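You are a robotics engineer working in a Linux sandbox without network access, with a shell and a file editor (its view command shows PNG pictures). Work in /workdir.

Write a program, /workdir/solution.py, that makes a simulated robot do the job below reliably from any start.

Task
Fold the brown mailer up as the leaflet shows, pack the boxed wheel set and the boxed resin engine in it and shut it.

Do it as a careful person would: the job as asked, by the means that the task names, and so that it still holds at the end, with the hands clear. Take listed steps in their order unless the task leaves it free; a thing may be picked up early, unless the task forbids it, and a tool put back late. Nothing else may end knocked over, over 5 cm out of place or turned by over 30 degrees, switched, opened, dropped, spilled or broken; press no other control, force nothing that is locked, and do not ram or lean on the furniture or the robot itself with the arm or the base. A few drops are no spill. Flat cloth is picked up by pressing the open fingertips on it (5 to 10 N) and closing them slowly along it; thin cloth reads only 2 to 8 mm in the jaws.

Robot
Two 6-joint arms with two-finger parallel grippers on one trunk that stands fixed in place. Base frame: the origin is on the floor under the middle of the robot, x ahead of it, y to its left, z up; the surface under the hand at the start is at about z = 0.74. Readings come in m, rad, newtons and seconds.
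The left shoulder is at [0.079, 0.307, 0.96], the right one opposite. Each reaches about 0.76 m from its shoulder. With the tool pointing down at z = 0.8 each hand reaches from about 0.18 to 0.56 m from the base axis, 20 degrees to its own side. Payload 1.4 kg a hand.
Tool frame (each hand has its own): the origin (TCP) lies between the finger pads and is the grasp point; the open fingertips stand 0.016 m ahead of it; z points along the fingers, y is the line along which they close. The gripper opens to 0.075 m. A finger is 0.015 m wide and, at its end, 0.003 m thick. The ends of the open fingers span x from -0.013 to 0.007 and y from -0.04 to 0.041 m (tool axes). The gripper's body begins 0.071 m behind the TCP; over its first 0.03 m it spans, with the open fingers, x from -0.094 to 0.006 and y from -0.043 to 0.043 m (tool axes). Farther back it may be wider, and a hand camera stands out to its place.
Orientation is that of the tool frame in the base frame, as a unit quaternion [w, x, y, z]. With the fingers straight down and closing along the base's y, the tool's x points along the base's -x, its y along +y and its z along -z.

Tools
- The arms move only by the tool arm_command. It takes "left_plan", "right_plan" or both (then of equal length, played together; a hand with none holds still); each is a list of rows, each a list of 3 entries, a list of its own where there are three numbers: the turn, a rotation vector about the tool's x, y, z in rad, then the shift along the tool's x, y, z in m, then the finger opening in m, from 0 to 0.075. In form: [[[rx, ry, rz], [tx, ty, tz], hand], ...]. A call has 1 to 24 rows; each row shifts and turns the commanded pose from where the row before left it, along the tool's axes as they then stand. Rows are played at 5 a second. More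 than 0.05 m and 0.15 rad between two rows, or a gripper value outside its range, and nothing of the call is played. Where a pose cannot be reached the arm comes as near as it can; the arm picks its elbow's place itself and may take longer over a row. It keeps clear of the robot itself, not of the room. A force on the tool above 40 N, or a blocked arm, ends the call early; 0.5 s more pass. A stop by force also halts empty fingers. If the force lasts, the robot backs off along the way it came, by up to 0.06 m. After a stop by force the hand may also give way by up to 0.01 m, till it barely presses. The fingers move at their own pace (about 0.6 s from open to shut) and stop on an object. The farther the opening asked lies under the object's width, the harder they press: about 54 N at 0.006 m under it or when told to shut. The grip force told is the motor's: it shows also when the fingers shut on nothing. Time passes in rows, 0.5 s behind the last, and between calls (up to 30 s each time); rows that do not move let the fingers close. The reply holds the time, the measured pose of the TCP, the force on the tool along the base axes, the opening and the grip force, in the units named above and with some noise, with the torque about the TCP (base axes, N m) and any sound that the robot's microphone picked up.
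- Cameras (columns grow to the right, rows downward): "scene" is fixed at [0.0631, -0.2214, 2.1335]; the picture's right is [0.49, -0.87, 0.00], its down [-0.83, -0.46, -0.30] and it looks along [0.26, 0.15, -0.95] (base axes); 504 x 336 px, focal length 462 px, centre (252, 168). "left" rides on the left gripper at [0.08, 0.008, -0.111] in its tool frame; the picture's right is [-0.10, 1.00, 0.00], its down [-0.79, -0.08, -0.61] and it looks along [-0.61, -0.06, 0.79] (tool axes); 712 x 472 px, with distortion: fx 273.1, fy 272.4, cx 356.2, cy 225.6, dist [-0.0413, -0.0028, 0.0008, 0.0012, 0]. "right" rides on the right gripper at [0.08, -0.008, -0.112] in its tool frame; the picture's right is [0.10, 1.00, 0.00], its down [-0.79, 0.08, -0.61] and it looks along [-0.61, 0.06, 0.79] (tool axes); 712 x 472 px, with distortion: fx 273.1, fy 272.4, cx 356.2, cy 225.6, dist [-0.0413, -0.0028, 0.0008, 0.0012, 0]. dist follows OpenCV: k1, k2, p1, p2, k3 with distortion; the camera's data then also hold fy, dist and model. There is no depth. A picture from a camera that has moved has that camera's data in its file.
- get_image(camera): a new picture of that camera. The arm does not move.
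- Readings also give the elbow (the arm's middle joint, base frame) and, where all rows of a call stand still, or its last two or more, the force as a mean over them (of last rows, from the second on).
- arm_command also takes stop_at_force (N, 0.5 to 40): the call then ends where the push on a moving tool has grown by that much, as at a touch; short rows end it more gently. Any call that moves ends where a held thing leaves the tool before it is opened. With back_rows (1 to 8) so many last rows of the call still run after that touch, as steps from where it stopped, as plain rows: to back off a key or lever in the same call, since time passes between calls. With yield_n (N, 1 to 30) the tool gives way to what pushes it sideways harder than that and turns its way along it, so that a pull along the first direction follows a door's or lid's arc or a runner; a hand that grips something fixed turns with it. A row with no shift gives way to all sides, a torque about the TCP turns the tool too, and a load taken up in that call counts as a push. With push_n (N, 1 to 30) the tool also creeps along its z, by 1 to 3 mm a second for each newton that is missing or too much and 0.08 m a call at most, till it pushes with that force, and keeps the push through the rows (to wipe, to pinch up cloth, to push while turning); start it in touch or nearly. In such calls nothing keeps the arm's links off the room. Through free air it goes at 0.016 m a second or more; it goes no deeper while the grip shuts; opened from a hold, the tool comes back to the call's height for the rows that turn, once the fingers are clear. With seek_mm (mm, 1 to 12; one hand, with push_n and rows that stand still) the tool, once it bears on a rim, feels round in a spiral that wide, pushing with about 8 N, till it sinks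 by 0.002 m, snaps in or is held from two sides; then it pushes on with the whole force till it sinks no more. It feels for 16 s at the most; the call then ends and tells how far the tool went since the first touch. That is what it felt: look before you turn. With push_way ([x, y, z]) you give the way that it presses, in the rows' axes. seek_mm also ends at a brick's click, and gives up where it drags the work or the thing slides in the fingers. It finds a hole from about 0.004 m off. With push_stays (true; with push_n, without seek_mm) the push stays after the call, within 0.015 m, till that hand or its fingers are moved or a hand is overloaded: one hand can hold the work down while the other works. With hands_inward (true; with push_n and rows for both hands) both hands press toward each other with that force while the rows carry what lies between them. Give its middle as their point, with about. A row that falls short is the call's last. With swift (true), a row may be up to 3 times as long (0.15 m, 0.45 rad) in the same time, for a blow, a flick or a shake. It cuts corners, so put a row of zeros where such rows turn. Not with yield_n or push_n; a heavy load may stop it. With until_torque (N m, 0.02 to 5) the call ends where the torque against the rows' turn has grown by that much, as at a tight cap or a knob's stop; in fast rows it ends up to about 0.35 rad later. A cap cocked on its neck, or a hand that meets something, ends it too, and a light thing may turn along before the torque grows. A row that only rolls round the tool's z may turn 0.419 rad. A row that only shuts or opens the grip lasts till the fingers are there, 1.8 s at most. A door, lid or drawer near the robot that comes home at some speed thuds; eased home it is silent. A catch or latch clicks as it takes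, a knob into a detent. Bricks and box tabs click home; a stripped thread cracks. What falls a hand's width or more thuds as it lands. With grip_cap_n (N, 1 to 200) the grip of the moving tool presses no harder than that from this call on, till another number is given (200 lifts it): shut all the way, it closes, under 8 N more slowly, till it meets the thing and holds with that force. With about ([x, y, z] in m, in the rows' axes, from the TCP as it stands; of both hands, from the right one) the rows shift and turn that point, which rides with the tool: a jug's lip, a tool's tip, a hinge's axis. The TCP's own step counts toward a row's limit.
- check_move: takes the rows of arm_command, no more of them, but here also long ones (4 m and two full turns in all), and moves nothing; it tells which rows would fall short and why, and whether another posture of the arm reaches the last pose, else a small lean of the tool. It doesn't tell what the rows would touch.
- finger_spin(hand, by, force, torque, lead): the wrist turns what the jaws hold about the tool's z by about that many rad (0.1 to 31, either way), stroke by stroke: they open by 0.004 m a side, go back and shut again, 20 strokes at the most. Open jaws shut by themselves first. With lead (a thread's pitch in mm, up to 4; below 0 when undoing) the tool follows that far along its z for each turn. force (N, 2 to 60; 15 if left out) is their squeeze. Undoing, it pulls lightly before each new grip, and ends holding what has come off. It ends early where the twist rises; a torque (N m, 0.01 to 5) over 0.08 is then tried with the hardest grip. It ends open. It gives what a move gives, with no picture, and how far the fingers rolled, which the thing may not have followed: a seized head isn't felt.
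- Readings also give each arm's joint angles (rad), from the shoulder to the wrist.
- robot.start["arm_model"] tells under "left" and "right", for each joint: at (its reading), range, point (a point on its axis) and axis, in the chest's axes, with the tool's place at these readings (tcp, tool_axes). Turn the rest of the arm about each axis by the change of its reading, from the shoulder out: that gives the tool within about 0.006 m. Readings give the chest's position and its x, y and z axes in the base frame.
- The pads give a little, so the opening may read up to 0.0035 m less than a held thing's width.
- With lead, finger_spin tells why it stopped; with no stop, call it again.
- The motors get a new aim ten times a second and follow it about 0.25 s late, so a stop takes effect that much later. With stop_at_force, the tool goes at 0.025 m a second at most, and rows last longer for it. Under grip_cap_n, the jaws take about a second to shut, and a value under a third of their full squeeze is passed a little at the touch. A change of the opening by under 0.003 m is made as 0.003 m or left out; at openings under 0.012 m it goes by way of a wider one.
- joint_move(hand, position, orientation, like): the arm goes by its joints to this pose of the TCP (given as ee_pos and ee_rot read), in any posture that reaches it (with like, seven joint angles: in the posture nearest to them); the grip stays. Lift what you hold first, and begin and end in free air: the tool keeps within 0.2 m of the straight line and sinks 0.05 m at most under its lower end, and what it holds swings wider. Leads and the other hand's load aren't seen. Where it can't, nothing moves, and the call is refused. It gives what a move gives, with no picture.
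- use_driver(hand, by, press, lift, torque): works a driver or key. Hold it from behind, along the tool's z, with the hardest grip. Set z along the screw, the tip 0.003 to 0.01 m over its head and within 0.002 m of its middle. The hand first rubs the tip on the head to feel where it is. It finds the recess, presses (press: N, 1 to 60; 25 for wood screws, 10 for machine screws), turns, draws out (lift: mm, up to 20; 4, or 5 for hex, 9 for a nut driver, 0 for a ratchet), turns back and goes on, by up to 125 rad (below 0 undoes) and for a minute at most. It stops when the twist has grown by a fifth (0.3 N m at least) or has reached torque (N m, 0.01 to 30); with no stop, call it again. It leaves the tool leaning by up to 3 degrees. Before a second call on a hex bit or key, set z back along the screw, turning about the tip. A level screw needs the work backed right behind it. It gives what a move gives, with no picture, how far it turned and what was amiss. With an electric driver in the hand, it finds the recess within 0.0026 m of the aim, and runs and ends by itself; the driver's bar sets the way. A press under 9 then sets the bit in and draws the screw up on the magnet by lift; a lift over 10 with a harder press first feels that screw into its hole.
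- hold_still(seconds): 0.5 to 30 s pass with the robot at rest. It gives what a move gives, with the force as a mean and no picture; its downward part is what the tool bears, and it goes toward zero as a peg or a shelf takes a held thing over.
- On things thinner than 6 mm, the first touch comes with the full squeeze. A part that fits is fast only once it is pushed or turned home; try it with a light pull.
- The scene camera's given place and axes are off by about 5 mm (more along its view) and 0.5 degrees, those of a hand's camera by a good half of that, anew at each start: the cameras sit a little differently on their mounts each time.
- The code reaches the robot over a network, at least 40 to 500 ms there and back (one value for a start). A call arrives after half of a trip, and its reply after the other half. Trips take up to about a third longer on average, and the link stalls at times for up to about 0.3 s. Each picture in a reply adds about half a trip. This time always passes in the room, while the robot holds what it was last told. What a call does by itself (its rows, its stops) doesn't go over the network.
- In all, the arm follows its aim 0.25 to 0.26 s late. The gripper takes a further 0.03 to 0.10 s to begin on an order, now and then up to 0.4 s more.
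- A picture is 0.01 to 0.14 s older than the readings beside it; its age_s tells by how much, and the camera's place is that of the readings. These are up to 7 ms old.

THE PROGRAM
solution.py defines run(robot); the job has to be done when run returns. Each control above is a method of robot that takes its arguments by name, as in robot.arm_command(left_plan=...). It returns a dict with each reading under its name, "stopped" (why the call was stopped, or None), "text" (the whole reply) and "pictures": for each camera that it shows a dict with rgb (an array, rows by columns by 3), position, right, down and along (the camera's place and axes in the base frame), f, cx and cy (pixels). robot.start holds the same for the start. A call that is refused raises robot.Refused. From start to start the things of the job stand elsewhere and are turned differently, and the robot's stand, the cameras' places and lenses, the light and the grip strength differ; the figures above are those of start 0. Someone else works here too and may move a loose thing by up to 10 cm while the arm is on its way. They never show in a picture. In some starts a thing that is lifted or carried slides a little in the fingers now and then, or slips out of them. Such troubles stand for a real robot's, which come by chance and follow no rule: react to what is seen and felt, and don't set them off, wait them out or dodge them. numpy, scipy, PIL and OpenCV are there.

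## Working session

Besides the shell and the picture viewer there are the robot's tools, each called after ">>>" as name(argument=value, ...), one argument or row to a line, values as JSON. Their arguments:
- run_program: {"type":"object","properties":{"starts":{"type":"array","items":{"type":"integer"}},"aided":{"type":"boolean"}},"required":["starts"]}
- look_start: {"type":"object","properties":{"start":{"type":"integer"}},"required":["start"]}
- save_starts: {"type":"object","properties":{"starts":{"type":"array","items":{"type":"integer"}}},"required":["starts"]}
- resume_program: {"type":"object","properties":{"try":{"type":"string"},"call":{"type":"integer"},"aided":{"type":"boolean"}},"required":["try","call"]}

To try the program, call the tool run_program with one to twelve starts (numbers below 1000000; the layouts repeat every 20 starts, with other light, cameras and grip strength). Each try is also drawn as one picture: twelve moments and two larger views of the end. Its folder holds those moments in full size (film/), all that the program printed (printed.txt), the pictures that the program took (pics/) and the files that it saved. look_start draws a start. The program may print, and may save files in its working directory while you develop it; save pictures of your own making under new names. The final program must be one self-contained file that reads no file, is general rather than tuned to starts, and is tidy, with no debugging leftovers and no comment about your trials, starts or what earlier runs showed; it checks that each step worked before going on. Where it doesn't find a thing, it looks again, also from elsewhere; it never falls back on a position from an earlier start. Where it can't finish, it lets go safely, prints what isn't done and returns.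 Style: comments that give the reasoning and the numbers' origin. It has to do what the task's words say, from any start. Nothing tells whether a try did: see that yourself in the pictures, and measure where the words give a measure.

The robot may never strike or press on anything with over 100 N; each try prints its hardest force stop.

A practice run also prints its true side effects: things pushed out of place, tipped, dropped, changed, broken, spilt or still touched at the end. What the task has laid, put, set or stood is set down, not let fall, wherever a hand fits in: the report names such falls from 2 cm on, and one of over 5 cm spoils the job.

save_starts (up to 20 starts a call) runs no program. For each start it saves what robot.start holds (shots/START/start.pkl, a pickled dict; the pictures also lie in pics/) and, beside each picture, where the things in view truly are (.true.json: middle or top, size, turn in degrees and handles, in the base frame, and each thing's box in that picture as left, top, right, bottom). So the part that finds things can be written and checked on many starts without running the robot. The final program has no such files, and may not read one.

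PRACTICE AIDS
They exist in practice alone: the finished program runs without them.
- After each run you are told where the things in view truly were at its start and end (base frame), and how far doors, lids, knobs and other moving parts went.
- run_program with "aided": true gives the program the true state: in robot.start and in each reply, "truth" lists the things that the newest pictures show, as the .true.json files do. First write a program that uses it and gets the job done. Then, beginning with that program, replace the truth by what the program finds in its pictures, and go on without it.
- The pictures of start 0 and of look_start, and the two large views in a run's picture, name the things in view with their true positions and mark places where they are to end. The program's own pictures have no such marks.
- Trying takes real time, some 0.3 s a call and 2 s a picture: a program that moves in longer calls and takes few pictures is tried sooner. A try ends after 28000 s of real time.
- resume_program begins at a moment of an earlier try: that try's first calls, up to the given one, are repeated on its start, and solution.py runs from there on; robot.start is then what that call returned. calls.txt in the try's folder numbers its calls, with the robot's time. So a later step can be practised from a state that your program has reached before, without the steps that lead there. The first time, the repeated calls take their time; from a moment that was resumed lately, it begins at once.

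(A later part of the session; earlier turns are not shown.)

>>> run_program(
  starts=[60,61,62,64,65,66,68,74,76,75],
  aided=true,
)

```text
start 60: the program ran to its end; ended at 1237 s after 564 calls; force stops 0; side effects: none; picture: runs/097_start60/film.png
truly, at the start (base frame, m): brown mailer middle [0.381, -0.106, 0.741], turned -63.0 degrees; boxed wheel set middle [0.546, 0.172, 0.749], turned 159.0 degrees; brown mailer inside top [0.385, -0.104, 0.743], turned -63.0 degrees; boxed resin engine middle [0.514, -0.368, 0.749], turned 169.0 degrees; folded blue t-shirt middle [0.56, 0.553, 0.771], turned -89.0 degrees; folded blue t-shirt middle [0.563, 0.557, 0.75], turned -91.0 degrees; brown mailer right front ear middle [0.356, -0.248, 0.741], turned to -0.0 degrees (shut 90.0, open 0.0); brown mailer right inner wall middle [0.469, -0.279, 0.741], turned to 0.0 degrees (shut 90.0, open 0.0); brown mailer left inner wall middle [0.294, 0.067, 0.741], turned to 0.0 degrees (shut 90.0, open 0.0); brown mailer right wall top middle [0.454, -0.248, 0.741], turned to 0.0 degrees (shut 90.0, open 0.0); brown mailer left wall top middle [0.309, 0.037, 0.741], turned to 0.0 degrees (shut 90.0, open 0.0)
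truly, at the end (base frame, m): folded blue t-shirt middle [0.56, 0.553, 0.771], turned -89.0 degrees; folded blue t-shirt middle [0.563, 0.557, 0.75], turned -91.0 degrees; brown mailer right wall top middle [0.372, -0.095, 0.804], turned to 93.4 degrees (shut 90.0, open 0.0); brown mailer right outer wall middle [0.372, -0.099, 0.773], turned to 89.6 degrees (shut 90.0, open 0.0); brown mailer left wall top middle [0.361, 0.085, 0.804], turned to 92.8 degrees (shut 90.0, open 0.0); brown mailer right inner wall middle [0.371, -0.092, 0.773], turned to 85.9 degrees (shut 90.0, open 0.0); brown mailer right lid wing middle [0.372, -0.086, 0.779], turned to 92.6 degrees (shut 90.0, open 0.0); brown mailer left outer wall middle [0.361, 0.088, 0.773], turned to 89.6 degrees (shut 90.0, open 0.0); brown mailer left inner wall middle [0.361, 0.081, 0.773], turned to 86.6 degrees (shut 90.0, open 0.0); brown mailer left lid wing middle [0.362, 0.075, 0.779], turned to 93.4 degrees (shut 90.0, open 0.0); brown mailer lid middle [0.367, -0.005, 0.803], turned to 90.9 degrees (shut 90.0, open 0.0); brown mailer front wall middle [0.31, -0.009, 0.773], turned to 89.3 degrees (shut 90.0, open 0.0)
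truly, parts that move: brown mailer right front ear turns from 90 (shut) to 0 (open) degrees: -0 at the start, -5.9 to 148.6 on the way, 89.5 at the end; brown mailer right inner wall turns from 90 (shut) to 0 (open) degrees: 0 at the start, 0 to 139.7 on the way, 85.9 at the end; brown mailer left inner wall turns from 90 (shut) to 0 (open) degrees: 0 at the start, 0 to 134.8 on the way, 86.6 at the end; brown mailer right wall top turns from 90 (shut) to 0 (open) degrees: 0 at the start, -1.2 to 94.9 on the way, 93.4 at the end; brown mailer left wall top turns from 90 (shut) to 0 (open) degrees: 0 at the start, -1.3 to 94.1 on the way, 92.8 at the end; brown mailer front wall turns from 90 (shut) to 0 (open) degrees: 0 at the start, 0 to 137.8 on the way, 89.3 at the end; brown mailer right outer wall turns from 90 (shut) to 0 (open) degrees: -0 at the start, -1.3 to 110.3 on the way, 89.6 at the end; brown mailer left front ear turns from 90 (shut) to 0 (open) degrees: -0 at the start, -5.9 to 116.4 on the way, 89.5 at the end

start 61: the program ran to its end; ended at 1337 s after 567 calls; force stops 0; side effects: none; picture: runs/097_start61/film.png
truly, at the start (base frame, m): brown mailer middle [0.407, -0.007, 0.741], turned -82.0 degrees; boxed wheel set middle [0.63, 0.296, 0.749], turned 58.0 degrees; brown mailer inside top [0.411, -0.006, 0.743], turned -82.0 degrees; boxed resin engine middle [0.651, -0.251, 0.749], turned -89.0 degrees; brown mailer right inner wall middle [0.434, -0.199, 0.741], turned to 0.0 degrees (shut 90.0, open 0.0); brown mailer left inner wall middle [0.381, 0.186, 0.741], turned to 0.0 degrees (shut 90.0, open 0.0); brown mailer right front ear middle [0.337, -0.132, 0.741], turned to -0.0 degrees (shut 90.0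, open 0.0); brown mailer right wall top middle [0.429, -0.165, 0.741], turned to 0.0 degrees (shut 90.0, open 0.0); brown mailer left wall top middle [0.385, 0.152, 0.741], turned to 0.0 degrees (shut 90.0, open 0.0); brown mailer right outer wall middle [0.424, -0.13, 0.741], turned to -0.0 degrees (shut 90.0, open 0.0)
truly, at the end (base frame, m): brown mailer right wall top middle [0.363, -0.102, 0.804], turned to 92.7 degrees (shut 90.0, open 0.0); brown mailer right outer wall middle [0.363, -0.105, 0.773], turned to 89.6 degrees (shut 90.0, open 0.0); brown mailer left wall top middle [0.35, 0.078, 0.804], turned to 93.3 degrees (shut 90.0, open 0.0); brown mailer right inner wall middle [0.362, -0.098, 0.773], turned to 86.7 degrees (shut 90.0, open 0.0); brown mailer left outer wall middle [0.35, 0.082, 0.773], turned to 89.6 degrees (shut 90.0, open 0.0); brown mailer left inner wall middle [0.35, 0.074, 0.773], turned to 86.0 degrees (shut 90.0, open 0.0); brown mailer left lid wing middle [0.352, 0.069, 0.779], turned to 93.2 degrees (shut 90.0, open 0.0); brown mailer lid middle [0.357, -0.012, 0.802], turned to 91.2 degrees (shut 90.0, open 0.0); brown mailer front wall middle [0.3, -0.016, 0.773], turned to 89.2 degrees (shut 90.0, open 0.0)
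truly, parts that move: brown mailer right inner wall turns from 90 (shut) to 0 (open) degrees: 0 at the start, 0 to 139.1 on the way, 86.7 at the end; brown mailer left inner wall turns from 90 (shut) to 0 (open) degrees: 0 at the start, 0 to 131.9 on the way, 86 at the end; brown mailer right front ear turns from 90 (shut) to 0 (open) degrees: -0 at the start, -4.5 to 143.2 on the way, 89.5 at the end; brown mailer right wall top turns from 90 (shut) to 0 (open) degrees: 0 at the start, -1.4 to 94 on the way, 92.7 at the end; brown mailer left wall top turns from 90 (shut) to 0 (open) degrees: 0 at the start, -1.2 to 94.9 on the way, 93.3 at the end; brown mailer right outer wall turns from 90 (shut) to 0 (open) degrees: -0 at the start, -0.5 to 108.5 on the way, 89.6 at the end; brown mailer left front ear turns from 90 (shut) to 0 (open) degrees: -0 at the start, -4.5 to 115.5 on the way, 89.5 at the end; brown mailer left outer wall turns from 90 (shut) to 0 (open) degrees: -0 at the start, -0.1 to 93 on the way, 89.6 at the end

start 62: the program ran to its end; ended at 1380 s after 583 calls; force stops 1, the hardest at 40 N; side effects: none; picture: runs/097_start62/film.png
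truly, at the start (base frame, m): brown mailer middle [0.264, -0.011, 0.741], turned -114.0 degrees; boxed wheel set middle [0.441, 0.213, 0.749], turned 124.0 degrees; brown mailer inside top [0.267, -0.012, 0.743], turned -114.0 degrees; boxed resin engine middle [0.524, -0.29, 0.749], turned 24.0 degrees; folded blue t-shirt middle [0.51, 0.603, 0.771], turned -89.0 degrees; folded blue t-shirt middle [0.513, 0.607, 0.75], turned -91.0 degrees; brown mailer right inner wall middle [0.184, -0.188, 0.741], turned to 0.0 degrees (shut 90.0, open 0.0); brown mailer left inner wall middle [0.343, 0.167, 0.741], turned to 0.0 degrees (shut 90.0, open 0.0); brown mailer right wall top middle [0.198, -0.157, 0.741], turned to 0.0 degrees (shut 90.0, open 0.0); brown mailer right lid wing middle [0.38, -0.178, 0.741], turned to 0.0 degrees (shut 90.0, open 0.0); brown mailer right back ear middle [0.296, -0.151, 0.741], turned to 0.0 degrees (shut 90.0, open 0.0); brown mailer left wall top middle [0.329, 0.135, 0.741], turned to 0.0 degrees (shut 90.0, open 0.0); brown mailer right outer wall middle [0.213, -0.125, 0.741], turned to -0.0 degrees (shut 90.0, open 0.0); brown mailer left front ear middle [0.231, 0.13, 0.741], turned to -0.0 degrees (shut 90.0, open 0.0)
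truly, at the end (base frame, m): brown mailer middle [0.372, -0.005, 0.741], turned -89.0 degrees; folded blue t-shirt middle [0.51, 0.603, 0.771], turned -89.0 degrees; folded blue t-shirt middle [0.513, 0.607, 0.75], turned -91.0 degrees; brown mailer right wall top middle [0.374, -0.095, 0.804], turned to 92.6 degrees (shut 90.0, open 0.0); brown mailer left wall top middle [0.371, 0.086, 0.804], turned to 93.3 degrees (shut 90.0, open 0.0); brown mailer right outer wall middle [0.374, -0.098, 0.773], turned to 89.6 degrees (shut 90.0, open 0.0); brown mailer left outer wall middle [0.371, 0.089, 0.773], turned to 89.6 degrees (shut 90.0, open 0.0); brown mailer right inner wall middle [0.374, -0.091, 0.773], turned to 86.7 degrees (shut 90.0, open 0.0); brown mailer left inner wall middle [0.371, 0.082, 0.773], turned to 86.0 degrees (shut 90.0, open 0.0); brown mailer left lid wing middle [0.372, 0.076, 0.779], turned to 92.4 degrees (shut 90.0, open 0.0); brown mailer lid middle [0.373, -0.005, 0.802], turned to 91.2 degrees (shut 90.0, open 0.0); brown mailer front wall middle [0.315, -0.005, 0.773], turned to 89.2 degrees (shut 90.0, open 0.0)
truly, parts that move: brown mailer right inner wall turns from 90 (shut) to 0 (open) degrees: 0 at the start, 0 to 137 on the way, 86.7 at the end; brown mailer left inner wall turns from 90 (shut) to 0 (open) degrees: 0 at the start, 0 to 134.4 on the way, 86 at the end; brown mailer right wall top turns from 90 (shut) to 0 (open) degrees: 0 at the start, -1.3 to 94 on the way, 92.6 at the end; brown mailer right lid wing turns from 90 (shut) to 0 (open) degrees: 0 at the start, -1.5 to 163.3 on the way, 93.3 at the end; brown mailer right back ear turns from 90 (shut) to 0 (open) degrees: 0 at the start, -5 to 142 on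 the way, 89.5 at the end; brown mailer left wall top turns from 90 (shut) to 0 (open) degrees: 0 at the start, -1.5 to 94.9 on the way, 93.3 at the end; brown mailer right outer wall turns from 90 (shut) to 0 (open) degrees: -0 at the start, -0.6 to 109.2 on the way, 89.6 at the end; brown mailer left front ear turns from 90 (shut) to 0 (open) degrees: -0 at the start, -4.5 to 115.8 on the way, 89.5 at the end

start 64: the program ran to its end; ended at 1219 s after 567 calls; force stops 0; side effects: none; picture: runs/097_start64/film.png
truly, at the start (base frame, m): brown mailer middle [0.276, -0.104, 0.741], turned -72.0 degrees; boxed wheel set middle [0.413, 0.161, 0.749], turned -80.0 degrees; brown mailer inside top [0.28, -0.103, 0.743], turned -72.0 degrees; boxed resin engine middle [0.447, -0.366, 0.749], turned -110.0 degrees; brown mailer left outer wall middle [0.238, 0.015, 0.741], turned to -0.0 degrees (shut 90.0, open 0.0); brown mailer left back ear middle [0.324, 0.031, 0.741], turned to 0.0 degrees (shut 90.0, open 0.0); brown mailer left wall top middle [0.228, 0.048, 0.741], turned to 0.0 degrees (shut 90.0, open 0.0); brown mailer left inner wall middle [0.218, 0.081, 0.741], turned to 0.0 degrees (shut 90.0, open 0.0); brown mailer left front ear middle [0.159, -0.021, 0.741], turned to -0.0 degrees (shut 90.0, open 0.0); brown mailer back wall middle [0.36, -0.078, 0.741], turned to -0.0 degrees (shut 90.0, open 0.0); brown mailer left lid wing middle [0.411, 0.049, 0.741], turned to 0.0 degrees (shut 90.0, open 0.0); brown mailer front wall middle [0.193, -0.131, 0.741], turned to 0.0 degrees (shut 90.0, open 0.0); brown mailer lid middle [0.443, -0.052, 0.741], turned to -0.0 degrees (shut 90.0, open 0.0); brown mailer right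 wall top middle [0.325, -0.257, 0.741], turned to 0.0 degrees (shut 90.0, open 0.0); brown mailer right outer wall middle [0.314, -0.224, 0.741], turned to -0.0 degrees (shut 90.0, open 0.0); brown mailer right inner wall middle [0.335, -0.289, 0.741], turned to 0.0 degrees (shut 90.0, open 0.0)
truly, at the end (base frame, m): folded blue t-shirt middle [0.46, 0.553, 0.771], turned -89.0 degrees; folded blue t-shirt middle [0.463, 0.557, 0.75], turned -91.0 degrees; brown mailer right wall top middle [0.37, -0.095, 0.804], turned to 92.7 degrees (shut 90.0, open 0.0); brown mailer left wall top middle [0.367, 0.085, 0.804], turned to 93.5 degrees (shut 90.0, open 0.0); brown mailer right outer wall middle [0.37, -0.098, 0.773], turned to 89.6 degrees (shut 90.0, open 0.0); brown mailer left outer wall middle [0.367, 0.089, 0.773], turned to 89.6 degrees (shut 90.0, open 0.0); brown mailer right inner wall middle [0.37, -0.091, 0.773], turned to 86.7 degrees (shut 90.0, open 0.0); brown mailer left inner wall middle [0.367, 0.082, 0.773], turned to 85.9 degrees (shut 90.0, open 0.0); brown mailer left lid wing middle [0.368, 0.076, 0.779], turned to 93.8 degrees (shut 90.0, open 0.0); brown mailer lid middle [0.369, -0.005, 0.802], turned to 91.2 degrees (shut 90.0, open 0.0); brown mailer front wall middle [0.312, -0.006, 0.773], turned to 89.2 degrees (shut 90.0, open 0.0)
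truly, parts that move: brown mailer left outer wall turns from 90 (shut) to 0 (open) degrees: -0 at the start, -0 to 95.1 on the way, 89.6 at the end; brown mailer left back ear turns from 90 (shut) to 0 (open) degrees: 0 at the start, -9.3 to 114.8 on the way, 89.5 at the end; brown mailer left wall top turns from 90 (shut) to 0 (open) degrees: 0 at the start, -1.5 to 94.8 on the way, 93.5 at the end; brown mailer left inner wall turns from 90 (shut) to 0 (open) degrees: 0 at the start, 0 to 130.9 on the way, 85.9 at the end; brown mailer left front ear turns from 90 (shut) to 0 (open) degrees: -0 at the start, -4.5 to 115.9 on the way, 89.5 at the end; brown mailer back wall turns from 90 (shut) to 0 (open) degrees: -0 at the start, -0.2 to 91.2 on the way, 91.2 at the end; brown mailer left lid wing turns from 90 (shut) to 0 (open) degrees: 0 at the start, -25.4 to 169.3 on the way, 93.8 at the end; brown mailer front wall turns from 90 (shut) to 0 (open) degrees: 0 at the start, 0 to 137 on the way, 89.2 at the end

start 65: the program ran to its end; ended at 1246 s after 579 calls; force stops 0; side effects: none; picture: runs/097_start65/film.png
truly, at the start (base frame, m): brown mailer middle [0.344, -0.164, 0.741], turned -91.0 degrees; boxed wheel set middle [0.575, 0.11, 0.749], turned 26.0 degrees; brown mailer inside top [0.348, -0.164, 0.743], turned -91.0 degrees; boxed resin engine middle [0.493, -0.431, 0.749], turned 103.0 degrees; brown mailer right inner wall middle [0.341, -0.358, 0.741], turned to 0.0 degrees (shut 90.0, open 0.0); folded blue t-shirt middle [0.56, 0.553, 0.771], turned -89.0 degrees; brown mailer right wall top middle [0.341, -0.324, 0.741], turned to 0.0 degrees (shut 90.0, open 0.0); folded blue t-shirt middle [0.563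, 0.557, 0.75], turned -91.0 degrees; brown mailer right front ear middle [0.255, -0.278, 0.741], turned to -0.0 degrees (shut 90.0, open 0.0); brown mailer right outer wall middle [0.342, -0.289, 0.741], turned to -0.0 degrees (shut 90.0, open 0.0); brown mailer left inner wall middle [0.346, 0.03, 0.741], turned to 0.0 degrees (shut 90.0, open 0.0); brown mailer right back ear middle [0.429, -0.28, 0.741], turned to 0.0 degrees (shut 90.0, open 0.0); brown mailer left wall top middle [0.346, -0.004, 0.741], turned to 0.0 degrees (shut 90.0, open 0.0)
truly, at the end (base frame, m): folded blue t-shirt middle [0.56, 0.553, 0.771], turned -89.0 degrees; folded blue t-shirt middle [0.563, 0.557, 0.75], turned -91.0 degrees; brown mailer right wall top middle [0.35, -0.094, 0.804], turned to 92.7 degrees (shut 90.0, open 0.0); brown mailer left wall top middle [0.354, 0.087, 0.804], turned to 92.8 degrees (shut 90.0, open 0.0); brown mailer right outer wall middle [0.35, -0.097, 0.773], turned to 89.6 degrees (shut 90.0, open 0.0); brown mailer left outer wall middle [0.354, 0.09, 0.773], turned to 89.6 degrees (shut 90.0, open 0.0); brown mailer right inner wall middle [0.35, -0.09, 0.773], turned to 86.6 degrees (shut 90.0, open 0.0); brown mailer right lid wing middle [0.351, -0.084, 0.779], turned to 94.2 degrees (shut 90.0, open 0.0); brown mailer left inner wall middle [0.354, 0.083, 0.773], turned to 86.6 degrees (shut 90.0, open 0.0); brown mailer left lid wing middle [0.354, 0.077, 0.779], turned to 94.9 degrees (shut 90.0, open 0.0); brown mailer lid middle [0.352, -0.003, 0.802], turned to 91.2 degrees (shut 90.0, open 0.0); brown mailer front wall middle [0.295, -0.002, 0.773], turned to 89.2 degrees (shut 90.0, open 0.0)
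truly, parts that move: brown mailer right inner wall turns from 90 (shut) to 0 (open) degrees: 0 at the start, 0 to 140.4 on the way, 86.6 at the end; brown mailer right wall top turns from 90 (shut) to 0 (open) degrees: 0 at the start, -1.4 to 94 on the way, 92.7 at the end; brown mailer right front ear turns from 90 (shut) to 0 (open) degrees: -0 at the start, -5 to 145.4 on the way, 89.5 at the end; brown mailer right outer wall turns from 90 (shut) to 0 (open) degrees: -0 at the start, -1.4 to 109.4 on the way, 89.6 at the end; brown mailer left inner wall turns from 90 (shut) to 0 (open) degrees: 0 at the start, 0 to 133.4 on the way, 86.6 at the end; brown mailer right back ear turns from 90 (shut) to 0 (open) degrees: 0 at the start, -4.4 to 141.5 on the way, 89.5 at the end; brown mailer left wall top turns from 90 (shut) to 0 (open) degrees: 0 at the start, -1.5 to 94.1 on the way, 92.8 at the end; brown mailer front wall turns from 90 (shut) to 0 (open) degrees: 0 at the start, 0 to 137.3 on the way, 89.2 at the end

start 66: the program ran to its end; ended at 1176 s after 547 calls; force stops 0; side effects: none; picture: runs/097_start66/film.png
truly, at the start (base frame, m): brown mailer middle [0.309, 0.083, 0.741], turned -71.0 degrees; boxed wheel set middle [0.522, 0.329, 0.749], turned -111.0 degrees; brown mailer inside top [0.312, 0.084, 0.743], turned -71.0 degrees; boxed resin engine middle [0.491, -0.198, 0.749], turned -38.0 degrees; folded blue t-shirt middle [0.51, 0.703, 0.771], turned -89.0 degrees; folded blue t-shirt middle [0.513, 0.707, 0.75], turned -91.0 degrees; brown mailer left inner wall middle [0.247, 0.267, 0.741], turned to 0.0 degrees (shut 90.0, open 0.0); brown mailer left wall top middle [0.258, 0.235, 0.741], turned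 to 0.0 degrees (shut 90.0, open 0.0); brown mailer right inner wall middle [0.37, -0.101, 0.741], turned to 0.0 degrees (shut 90.0, open 0.0); brown mailer left back ear middle [0.354, 0.22, 0.741], turned to 0.0 degrees (shut 90.0, open 0.0); brown mailer left outer wall middle [0.269, 0.202, 0.741], turned to -0.0 degrees (shut 90.0, open 0.0); brown mailer left lid wing middle [0.441, 0.238, 0.741], turned to 0.0 degrees (shut 90.0, open 0.0); brown mailer right wall top middle [0.359, -0.068, 0.741], turned to 0.0 degrees (shut 90.0, open 0.0); brown mailer right front ear middle [0.263, -0.053, 0.741], turned to -0.0 degrees (shut 90.0, open 0.0)
truly, at the end (base frame, m): brown mailer right wall top middle [0.37, -0.105, 0.804], turned to 92.7 degrees (shut 90.0, open 0.0); brown mailer right outer wall middle [0.37, -0.108, 0.773], turned to 89.6 degrees (shut 90.0, open 0.0); brown mailer right inner wall middle [0.37, -0.101, 0.773], turned to 86.6 degrees (shut 90.0, open 0.0); brown mailer left wall top middle [0.364, 0.076, 0.804], turned to 92.7 degrees (shut 90.0, open 0.0); brown mailer left outer wall middle [0.364, 0.079, 0.773], turned to 89.6 degrees (shut 90.0, open 0.0); brown mailer left inner wall middle [0.364, 0.072, 0.773], turned to 86.6 degrees (shut 90.0, open 0.0); brown mailer left lid wing middle [0.365, 0.066, 0.779], turned to 93.1 degrees (shut 90.0, open 0.0); folded blue t-shirt middle [0.51, 0.703, 0.771], turned -89.0 degrees; folded blue t-shirt middle [0.513, 0.707, 0.75], turned -91.0 degrees; brown mailer lid middle [0.367, -0.014, 0.802], turned to 91.2 degrees (shut 90.0, open 0.0); brown mailer front wall middle [0.31, -0.016, 0.773], turned to 89.2 degrees (shut 90.0, open 0.0); brown mailer tuck flap middle [0.314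, -0.016, 0.772], turned to 89.6 degrees (shut 90.0, open 0.0)
truly, parts that move: brown mailer left inner wall turns from 90 (shut) to 0 (open) degrees: 0 at the start, 0 to 132.4 on the way, 86.6 at the end; brown mailer left wall top turns from 90 (shut) to 0 (open) degrees: 0 at the start, -1.4 to 94 on the way, 92.7 at the end; brown mailer right inner wall turns from 90 (shut) to 0 (open) degrees: 0 at the start, 0 to 139.3 on the way, 86.6 at the end; brown mailer left back ear turns from 90 (shut) to 0 (open) degrees: 0 at the start, -9.7 to 115 on the way, 89.5 at the end; brown mailer left outer wall turns from 90 (shut) to 0 (open) degrees: -0 at the start, -0 to 93.9 on the way, 89.6 at the end; brown mailer left lid wing turns from 90 (shut) to 0 (open) degrees: 0 at the start, -25.3 to 163.9 on the way, 93.1 at the end; brown mailer right wall top turns from 90 (shut) to 0 (open) degrees: 0 at the start, -1.4 to 94 on the way, 92.7 at the end; brown mailer right front ear turns from 90 (shut) to 0 (open) degrees: -0 at the start, -4.7 to 149.6 on the way, 89.5 at the end

start 68: the program ran to its end; ended at 1339 s after 608 calls; force stops 0; side effects: none; picture: runs/097_start68/film.png
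truly, at the start (base frame, m): brown mailer middle [0.254, -0.043, 0.741], turned -76.0 degrees; boxed wheel set middle [0.387, 0.225, 0.749], turned 115.0 degrees; brown mailer inside top [0.258, -0.042, 0.743], turned -76.0 degrees; boxed resin engine middle [0.441, -0.203, 0.749], turned -78.0 degrees; brown mailer right outer wall middle [0.286, -0.164, 0.741], turned to -0.0 degrees (shut 90.0, open 0.0); brown mailer right wall top middle [0.294, -0.198, 0.741], turned to 0.0 degrees (shut 90.0, open 0.0); brown mailer right back ear middle [0.367, -0.133, 0.741], turned to 0.0 degrees (shut 90.0, open 0.0); brown mailer left back ear middle [0.309, 0.09, 0.741], turned to 0.0 degrees (shut 90.0, open 0.0); brown mailer right inner wall middle [0.303, -0.231, 0.741], turned to 0.0 degrees (shut 90.0, open 0.0); brown mailer right front ear middle [0.199, -0.176, 0.741], turned to -0.0 degrees (shut 90.0, open 0.0); brown mailer left wall top middle [0.214, 0.112, 0.741], turned to 0.0 degrees (shut 90.0, open 0.0); brown mailer left lid wing middle [0.397, 0.103, 0.741], turned to 0.0 degrees (shut 90.0, open 0.0); brown mailer left inner wall middle [0.206, 0.145, 0.741], turned to 0.0 degrees (shut 90.0, open 0.0); brown mailer left outer wall middle [0.223, 0.078, 0.741], turned to -0.0 degrees (shut 90.0, open 0.0); brown mailer back wall middle [0.34, -0.021, 0.741], turned to -0.0 degrees (shut 90.0, open 0.0); brown mailer front wall middle [0.169, -0.065, 0.741], turned to 0.0 degrees (shut 90.0, open 0.0)
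truly, at the end (base frame, m): brown mailer right wall top middle [0.327, -0.097, 0.804], turned to 92.7 degrees (shut 90.0, open 0.0); brown mailer left wall top middle [0.337, 0.083, 0.804], turned to 93.1 degrees (shut 90.0, open 0.0); brown mailer right outer wall middle [0.327, -0.1, 0.773], turned to 89.6 degrees (shut 90.0, open 0.0); folded blue t-shirt middle [0.46, 0.703, 0.771], turned -89.0 degrees; brown mailer right inner wall middle [0.328, -0.093, 0.773], turned to 86.6 degrees (shut 90.0, open 0.0); brown mailer left outer wall middle [0.337, 0.087, 0.773], turned to 89.6 degrees (shut 90.0, open 0.0); brown mailer left inner wall middle [0.336, 0.079, 0.773], turned to 86.3 degrees (shut 90.0, open 0.0); brown mailer left lid wing middle [0.337, 0.074, 0.779], turned to 93.4 degrees (shut 90.0, open 0.0); folded blue t-shirt middle [0.463, 0.707, 0.75], turned -91.0 degrees; brown mailer lid middle [0.332, -0.007, 0.802], turned to 91.2 degrees (shut 90.0, open 0.0); brown mailer front wall middle [0.275, -0.004, 0.773], turned to 89.2 degrees (shut 90.0, open 0.0)
truly, parts that move: brown mailer right outer wall turns from 90 (shut) to 0 (open) degrees: -0 at the start, -0.9 to 111.3 on the way, 89.6 at the end; brown mailer right wall top turns from 90 (shut) to 0 (open) degrees: 0 at the start, -1.5 to 94 on the way, 92.7 at the end; brown mailer right back ear turns from 90 (shut) to 0 (open) degrees: 0 at the start, -4.6 to 147.9 on the way, 89.5 at the end; brown mailer left back ear turns from 90 (shut) to 0 (open) degrees: 0 at the start, -9.5 to 115 on the way, 89.5 at the end; brown mailer right inner wall turns from 90 (shut) to 0 (open) degrees: 0 at the start, 0 to 139.2 on the way, 86.6 at the end; brown mailer right front ear turns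 from 90 (shut) to 0 (open) degrees: -0 at the start, -4.7 to 149.3 on the way, 89.5 at the end; brown mailer left wall top turns from 90 (shut) to 0 (open) degrees: 0 at the start, -1.5 to 94.4 on the way, 93.1 at the end; brown mailer left lid wing turns from 90 (shut) to 0 (open) degrees: 0 at the start, -26.4 to 164.5 on the way, 93.4 at the end

start 74: the program ran to its end; ended at 1361 s after 578 calls; force stops 0; side effects: none; picture: runs/097_start74/film.png
truly, at the start (base frame, m): brown mailer middle [0.253, -0.026, 0.741], turned -116.0 degrees; boxed wheel set middle [0.446, 0.226, 0.749], turned -135.0 degrees; brown mailer inside top [0.256, -0.028, 0.743], turned -116.0 degrees; boxed resin engine middle [0.469, -0.28, 0.749], turned -44.0 degrees; folded blue t-shirt middle [0.46, 0.703, 0.771], turned -89.0 degrees; folded blue t-shirt middle [0.463, 0.707, 0.75], turned -91.0 degrees; brown mailer right inner wall middle [0.167, -0.2, 0.741], turned to 0.0 degrees (shut 90.0, open 0.0); brown mailer right lid wing middle [0.363, -0.198, 0.741], turned to 0.0 degrees (shut 90.0, open 0.0); brown mailer right back ear middle [0.279, -0.168, 0.741], turned to 0.0 degrees (shut 90.0, open 0.0); brown mailer right wall top middle [0.182, -0.17, 0.741], turned to 0.0 degrees (shut 90.0, open 0.0); brown mailer left inner wall middle [0.339, 0.148, 0.741], turned to 0.0 degrees (shut 90.0, open 0.0); brown mailer right outer wall middle [0.197, -0.138, 0.741], turned to -0.0 degrees (shut 90.0, open 0.0); brown mailer left wall top middle [0.323, 0.117, 0.741], turned to 0.0 degrees (shut 90.0, open 0.0)
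truly, at the end (base frame, m): brown mailer middle [0.363, 0.002, 0.741], turned -91.0 degrees; brown mailer right wall top middle [0.361, -0.088, 0.804], turned to 92.7 degrees (shut 90.0, open 0.0); brown mailer left wall top middle [0.365, 0.092, 0.804], turned to 92.8 degrees (shut 90.0, open 0.0); folded blue t-shirt middle [0.46, 0.703, 0.771], turned -89.0 degrees; brown mailer left outer wall middle [0.365, 0.096, 0.773], turned to 89.6 degrees (shut 90.0, open 0.0); brown mailer right outer wall middle [0.361, -0.091, 0.773], turned to 89.6 degrees (shut 90.0, open 0.0); brown mailer left inner wall middle [0.365, 0.089, 0.773], turned to 86.5 degrees (shut 90.0, open 0.0); brown mailer right inner wall middle [0.362, -0.084, 0.773], turned to 86.7 degrees (shut 90.0, open 0.0); folded blue t-shirt middle [0.463, 0.707, 0.75], turned -91.0 degrees; brown mailer left lid wing middle [0.365, 0.083, 0.779], turned to 93.0 degrees (shut 90.0, open 0.0); brown mailer lid middle [0.363, 0.002, 0.802], turned to 91.2 degrees (shut 90.0, open 0.0)
truly, parts that move: brown mailer right inner wall turns from 90 (shut) to 0 (open) degrees: 0 at the start, 0 to 140.3 on the way, 86.7 at the end; brown mailer right lid wing turns from 90 (shut) to 0 (open) degrees: 0 at the start, -2.4 to 163.4 on the way, 93.6 at the end; brown mailer right back ear turns from 90 (shut) to 0 (open) degrees: 0 at the start, -5 to 144.8 on the way, 89.5 at the end; brown mailer right wall top turns from 90 (shut) to 0 (open) degrees: 0 at the start, -1.2 to 94 on the way, 92.7 at the end; brown mailer left inner wall turns from 90 (shut) to 0 (open) degrees: 0 at the start, 0 to 133 on the way, 86.5 at the end; brown mailer right outer wall turns from 90 (shut) to 0 (open) degrees: -0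 at the start, -0.1 to 110.2 on the way, 89.6 at the end; brown mailer left wall top turns from 90 (shut) to 0 (open) degrees: 0 at the start, -1.4 to 94.1 on the way, 92.8 at the end; brown mailer left front ear turns from 90 (shut) to 0 (open) degrees: -0 at the start, -8.2 to 116.1 on the way, 89.5 at the end

start 76: the program ran to its end; ended at 1223 s after 575 calls; force stops 0; side effects: none; picture: runs/097_start76/film.png
truly, at the start (base frame, m): brown mailer middle [0.39, -0.045, 0.741], turned -90.0 degrees; boxed wheel set middle [0.571, 0.188, 0.749], turned -130.0 degrees; brown mailer inside top [0.394, -0.045, 0.743], turned -90.0 degrees; boxed resin engine middle [0.573, -0.282, 0.749], turned -49.0 degrees; folded blue t-shirt middle [0.56, 0.653, 0.771], turned -89.0 degrees; folded blue t-shirt middle [0.563, 0.657, 0.75], turned -91.0 degrees; brown mailer right inner wall middle [0.39, -0.24, 0.741], turned to 0.0 degrees (shut 90.0, open 0.0); brown mailer left inner wall middle [0.389, 0.149, 0.741], turned to 0.0 degrees (shut 90.0, open 0.0); brown mailer right wall top middle [0.39, -0.205, 0.741], turned to 0.0 degrees (shut 90.0, open 0.0); brown mailer right front ear middle [0.303, -0.161, 0.741], turned to -0.0 degrees (shut 90.0, open 0.0); brown mailer right outer wall middle [0.39, -0.17, 0.741], turned to -0.0 degrees (shut 90.0, open 0.0); brown mailer left wall top middle [0.389, 0.114, 0.741], turned to 0.0 degrees (shut 90.0, open 0.0)
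truly, at the end (base frame, m): brown mailer right wall top middle [0.358, -0.1, 0.804], turned to 92.7 degrees (shut 90.0, open 0.0); brown mailer right outer wall middle [0.358, -0.103, 0.773], turned to 89.6 degrees (shut 90.0, open 0.0); brown mailer left wall top middle [0.36, 0.081, 0.804], turned to 92.7 degrees (shut 90.0, open 0.0); brown mailer right inner wall middle [0.358, -0.096, 0.773], turned to 86.7 degrees (shut 90.0, open 0.0); brown mailer left outer wall middle [0.36, 0.084, 0.773], turned to 89.6 degrees (shut 90.0, open 0.0); brown mailer left inner wall middle [0.36, 0.077, 0.773], turned to 86.6 degrees (shut 90.0, open 0.0); brown mailer left lid wing middle [0.361, 0.071, 0.779], turned to 93.6 degrees (shut 90.0, open 0.0); folded blue t-shirt middle [0.56, 0.653, 0.771], turned -89.0 degrees; folded blue t-shirt middle [0.563, 0.657, 0.75], turned -91.0 degrees; brown mailer lid middle [0.359, -0.01, 0.802], turned to 91.2 degrees (shut 90.0, open 0.0); brown mailer front wall middle [0.302, -0.009, 0.773], turned to 89.2 degrees (shut 90.0, open 0.0); brown mailer tuck flap middle [0.306, -0.009, 0.772], turned to 89.5 degrees (shut 90.0, open 0.0)
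truly, parts that move: brown mailer right inner wall turns from 90 (shut) to 0 (open) degrees: 0 at the start, -0.1 to 137.7 on the way, 86.7 at the end; brown mailer left inner wall turns from 90 (shut) to 0 (open) degrees: 0 at the start, 0 to 132.9 on the way, 86.6 at the end; brown mailer right wall top turns from 90 (shut) to 0 (open) degrees: 0 at the start, -1.3 to 94 on the way, 92.7 at the end; brown mailer right front ear turns from 90 (shut) to 0 (open) degrees: -0 at the start, -5.1 to 149.3 on the way, 89.5 at the end; brown mailer right outer wall turns from 90 (shut) to 0 (open) degrees: -0 at the start, -0 to 111.1 on the way, 89.6 at the end; brown mailer left wall top turns from 90 (shut) to 0 (open) degrees: 0 at the start, -1.5 to 94.1 on the way, 92.7 at the end; brown mailer left front ear turns from 90 (shut) to 0 (open) degrees: -0 at the start, -5.1 to 115.7 on the way, 89.5 at the end; brown mailer left outer wall turns from 90 (shut) to 0 (open) degrees: -0 at the start, -0 to 92.8 on the way, 89.6 at the end

start 75: the program ran to its end; ended at 1216 s after 586 calls; force stops 0; side effects: none; picture: runs/097_start75/film.png
truly, at the start (base frame, m): brown mailer middle [0.307, 0.154, 0.741], turned -110.0 degrees; boxed wheel set middle [0.502, 0.341, 0.749], turned 119.0 degrees; brown mailer inside top [0.311, 0.152, 0.743], turned -110.0 degrees; boxed resin engine middle [0.457, -0.259, 0.749], turned 113.0 degrees; brown mailer left front ear middle [0.264, 0.291, 0.741], turned to -0.0 degrees (shut 90.0, open 0.0); brown mailer left inner wall middle [0.372, 0.336, 0.741], turned to 0.0 degrees (shut 90.0, open 0.0); brown mailer left wall top middle [0.361, 0.304, 0.741], turned to 0.0 degrees (shut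 90.0, open 0.0); brown mailer left outer wall middle [0.349, 0.271, 0.741], turned to -0.0 degrees (shut 90.0, open 0.0); brown mailer front wall middle [0.225, 0.183, 0.741], turned to 0.0 degrees (shut 90.0, open 0.0)
truly, at the end (base frame, m): brown mailer right wall top middle [0.374, -0.095, 0.804], turned to 92.3 degrees (shut 90.0, open 0.0); brown mailer left wall top middle [0.372, 0.085, 0.804], turned to 92.8 degrees (shut 90.0, open 0.0); brown mailer right outer wall middle [0.374, -0.099, 0.773], turned to 89.6 degrees (shut 90.0, open 0.0); brown mailer right inner wall middle [0.374, -0.091, 0.773], turned to 87.1 degrees (shut 90.0, open 0.0); brown mailer left outer wall middle [0.372, 0.088, 0.773], turned to 89.6 degrees (shut 90.0, open 0.0); brown mailer left inner wall middle [0.372, 0.081, 0.773], turned to 86.6 degrees (shut 90.0, open 0.0); brown mailer left lid wing middle [0.373, 0.076, 0.779], turned to 91.5 degrees (shut 90.0, open 0.0); folded blue t-shirt middle [0.51, 0.753, 0.771], turned -89.0 degrees; folded blue t-shirt middle [0.513, 0.757, 0.75], turned -91.0 degrees; brown mailer lid middle [0.373, -0.005, 0.802], turned to 91.2 degrees (shut 90.0, open 0.0); brown mailer front wall middle [0.316, -0.006, 0.773], turned to 89.2 degrees (shut 90.0, open 0.0)
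truly, parts that move: brown mailer left front ear turns from 90 (shut) to 0 (open) degrees: -0 at the start, -3.7 to 116.1 on the way, 89.5 at the end; brown mailer left inner wall turns from 90 (shut) to 0 (open) degrees: 0 at the start, 0 to 131.6 on the way, 86.6 at the end; brown mailer left wall top turns from 90 (shut) to 0 (open) degrees: 0 at the start, -1.5 to 94.1 on the way, 92.8 at the end; brown mailer left outer wall turns from 90 (shut) to 0 (open) degrees: -0 at the start, -0.1 to 95.1 on the way, 89.6 at the end; brown mailer front wall turns from 90 (shut) to 0 (open) degrees: 0 at the start, 0 to 136.5 on the way, 89.2 at the end; brown mailer back wall turns from 90 (shut) to 0 (open) degrees: -0 at the start, -0 to 94.8 on the way, 91.2 at the end; brown mailer left back ear turns from 90 (shut) to 0 (open) degrees: 0 at the start, -9.8 to 114.6 on the way, 89.5 at the end; brown mailer right outer wall turns from 90 (shut) to 0 (open) degrees: -0 at the start, -2.1 to 109.8 on the way, 89.6 at the end
```

```bash
cd /workdir; cp -r src /tmp/src_097; python3 dev/steps.py 097 | grep -E "==|tuck flap in|lower|shut lid" | sed -E 's/ t=[0-9]+//; s/,-?[0-9]+,0,(-?[0-9]+),0\)/)/g; s/^[0-9]+ //; s/ ?[lr]w[+-][0-9]+//g; s/fold tuck flap in/T/; s/ lid//' | tr '\n' ' ' | sed 's/== 097_start/\n/g' | cut -c1-300; echo; python3 dev/steps.py 097 | grep -E "!" | cut -c1-200; grep -n "force on the tool" -B3 runs/097_start62/log.txt | head -4 | cut -c1-200
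f(){ awk "/STEP .* $2/{n++} n==$3" runs/097_start$1/log.txt | sed -E 's/ (wheel|resin)=\([^)]*\)//g; s/ [RL] -[0-9]+,4[0-9]+,[0-9]+ F[-0-9.,]+//; s/,0,(-?[0-9]+),0\)/)/' | cut -c1-130 | sed -n "$4"; }; f 68 "lower the lid" 1 2,5p; f 68 "shut the lid" 1 3,5p;  f 66 "lower the lid" 1 2,5p; f 66 "shut the lid" 1 3,5p
```

```text
60 T: (387)T90 lower: (377)L26| shut: (373)L68 T121| (366)L91 T92| 
61 T: [lost 510] (393)T87 lower: (377)L25| shut: [lost 551] (368)L66 T127|T-15 (356)L91 T89| 
62 T: (391)T82 lower: (379)L25| shut: (379)L70 T114|T+12 (372)L91 T88| 
64 T: (395)T83 lower: (380)L24 shut: (378)L72 T115|T+9 (369)L91 T88 
65 T: [lost 507] (402)T86 lower: (389)L24| shut: [lost 548] (376)L59 T133|T-44 !the flap has missed the box (359)L32 T86| shut: (359)L71 T115| (352)L91 T89| 
66 T: [lost 490] (390)T88 lower: (380)L26| shut: (376)L70 T121| (367)L91 T90| 
68 T: (395)T85 lower: (379)L23 shut: [lost 576] (370)L46 T133|L+36 T-43 !the flap has missed the box (346)L24 T84|x-5 shut: (341)L68 T124 (332)L91 T88 
74 T: [lost 522] (387)T87 lower: (378)L26| shut: (374)L68 T124| (363)L91 T88| 
75 T: (395)T86 lower: (385)L26| shut: [lost 570] (382)L72 T117|T+20 (373)L91 T88| 
76 T: [lost 519] (385)T88 lower: (370)L24| shut: (366)L71 T117 (359)L91 T90 

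205 tip front up t=431: [{'stopped': 'stopped in row 8 (right hand): the force on the tool pass 210] !a move ended early: stopped in row 8 (right hand): the force on the tool passed it (373,4,0,-1,0)F
546 shut lid t=1177: [lost 548] (376,-4,0,-1,0)L59 T133|T-44 rw+18 !the flap has missed the box (359,-4,0,-1,0)L32 T86|rw+17
57 move resin engine out way t=101: !the resin engine is no longer there (254,-43,0,14,0) resin (416,-277,0,-79,0)
431 pack wheel set t=942: [lost 436] !a move ended early: stopped in row 12 (left hand): the held thing left the tool; t (397,-8,0,-3,0) wheel (431,282,0,169,0)
574 shut lid t=1266: [lost 576] (370,-8,0,-2,0)L46 T133|L+36 T-43 !the flap has missed the box (346,-8,0,-4,0)L24 T84|x-5 lw+9
252-207  R -129,59,-3|-55,60,-1 F0.8,0.0,-20.0 g74/0  
253-208  R -123,58,-2|-56,59,-1 F1.1,-0.1,-20.4 g67/8 M=(371,4,1,-1,0) 
254-209  R -122,59,2|-56,60,-1 F0.7,-0.4,-20.2 g66/8 M=(371,4,0,-1,0) F=16 
255:210  R -110,58,35|-61,58,5 F-8.6,3.1,-6.7 g58/0 M=(373,4,0,-1,0) F=17 {'stopped': 'stopped in row 8 (right hand): the force on the tool passed its limit at 40 N (the readings are from after the st
568  L 83,-0,206 F-0.2,-0.2,0.4  
569  L 13,-2,148 F-0.8,-0.4,-3.3 M=(380,-7) L=27 B=91 
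570  L -9,-1,120 F-0.3,0.1,-2.9 L=46 T=84 
571  L 34,0,208 F-0.6,0.2,0.4 M=(379,-7) L=23 
576  L -39,-2,107|20,-2,123 F-2.0,-0.9,-7.4 g62/1 M=(377,-7) T=106 L=31 {'stopped': 'stopped in row 23 (left hand): the held thing
577  L -44,-3,104|17,-3,120 F-1.7,-0.3,-6.6 g63/6 T=104 L=32 
578  L -21,-4,96|17,-3,118 F-2.7,0.0,-5.0 g43/1 M=(370,-8) T=134 L=30 {'stopped': 'stopped in row 12 (left hand): the held thing l
524  L 79,1,206 F-0.3,0.0,0.3  
525  L 10,-1,144 F-0.9,-0.2,-2.4 M=(381,-15) L=32 B=91 
526  L -11,-1,116 F-0.7,0.2,-2.1 T=87 L=51 
527  L 33,0,208 F-0.1,0.1,0.2 M=(380,-15) L=26 
532  L -45,-3,103|14,-2,120 F-1.3,-0.3,-6.7 g62/4 M=(379,-15) T=105 L=36 
533  L -40,-1,82|-1,-1,100 F0.3,0.2,-2.1 g42/2 M=(376,-15) T=122 L=58 
534  L -42,-1,58|-7,-1,87 F-0.5,0.5,-2.1 g46/2 T=121 L=70 
```

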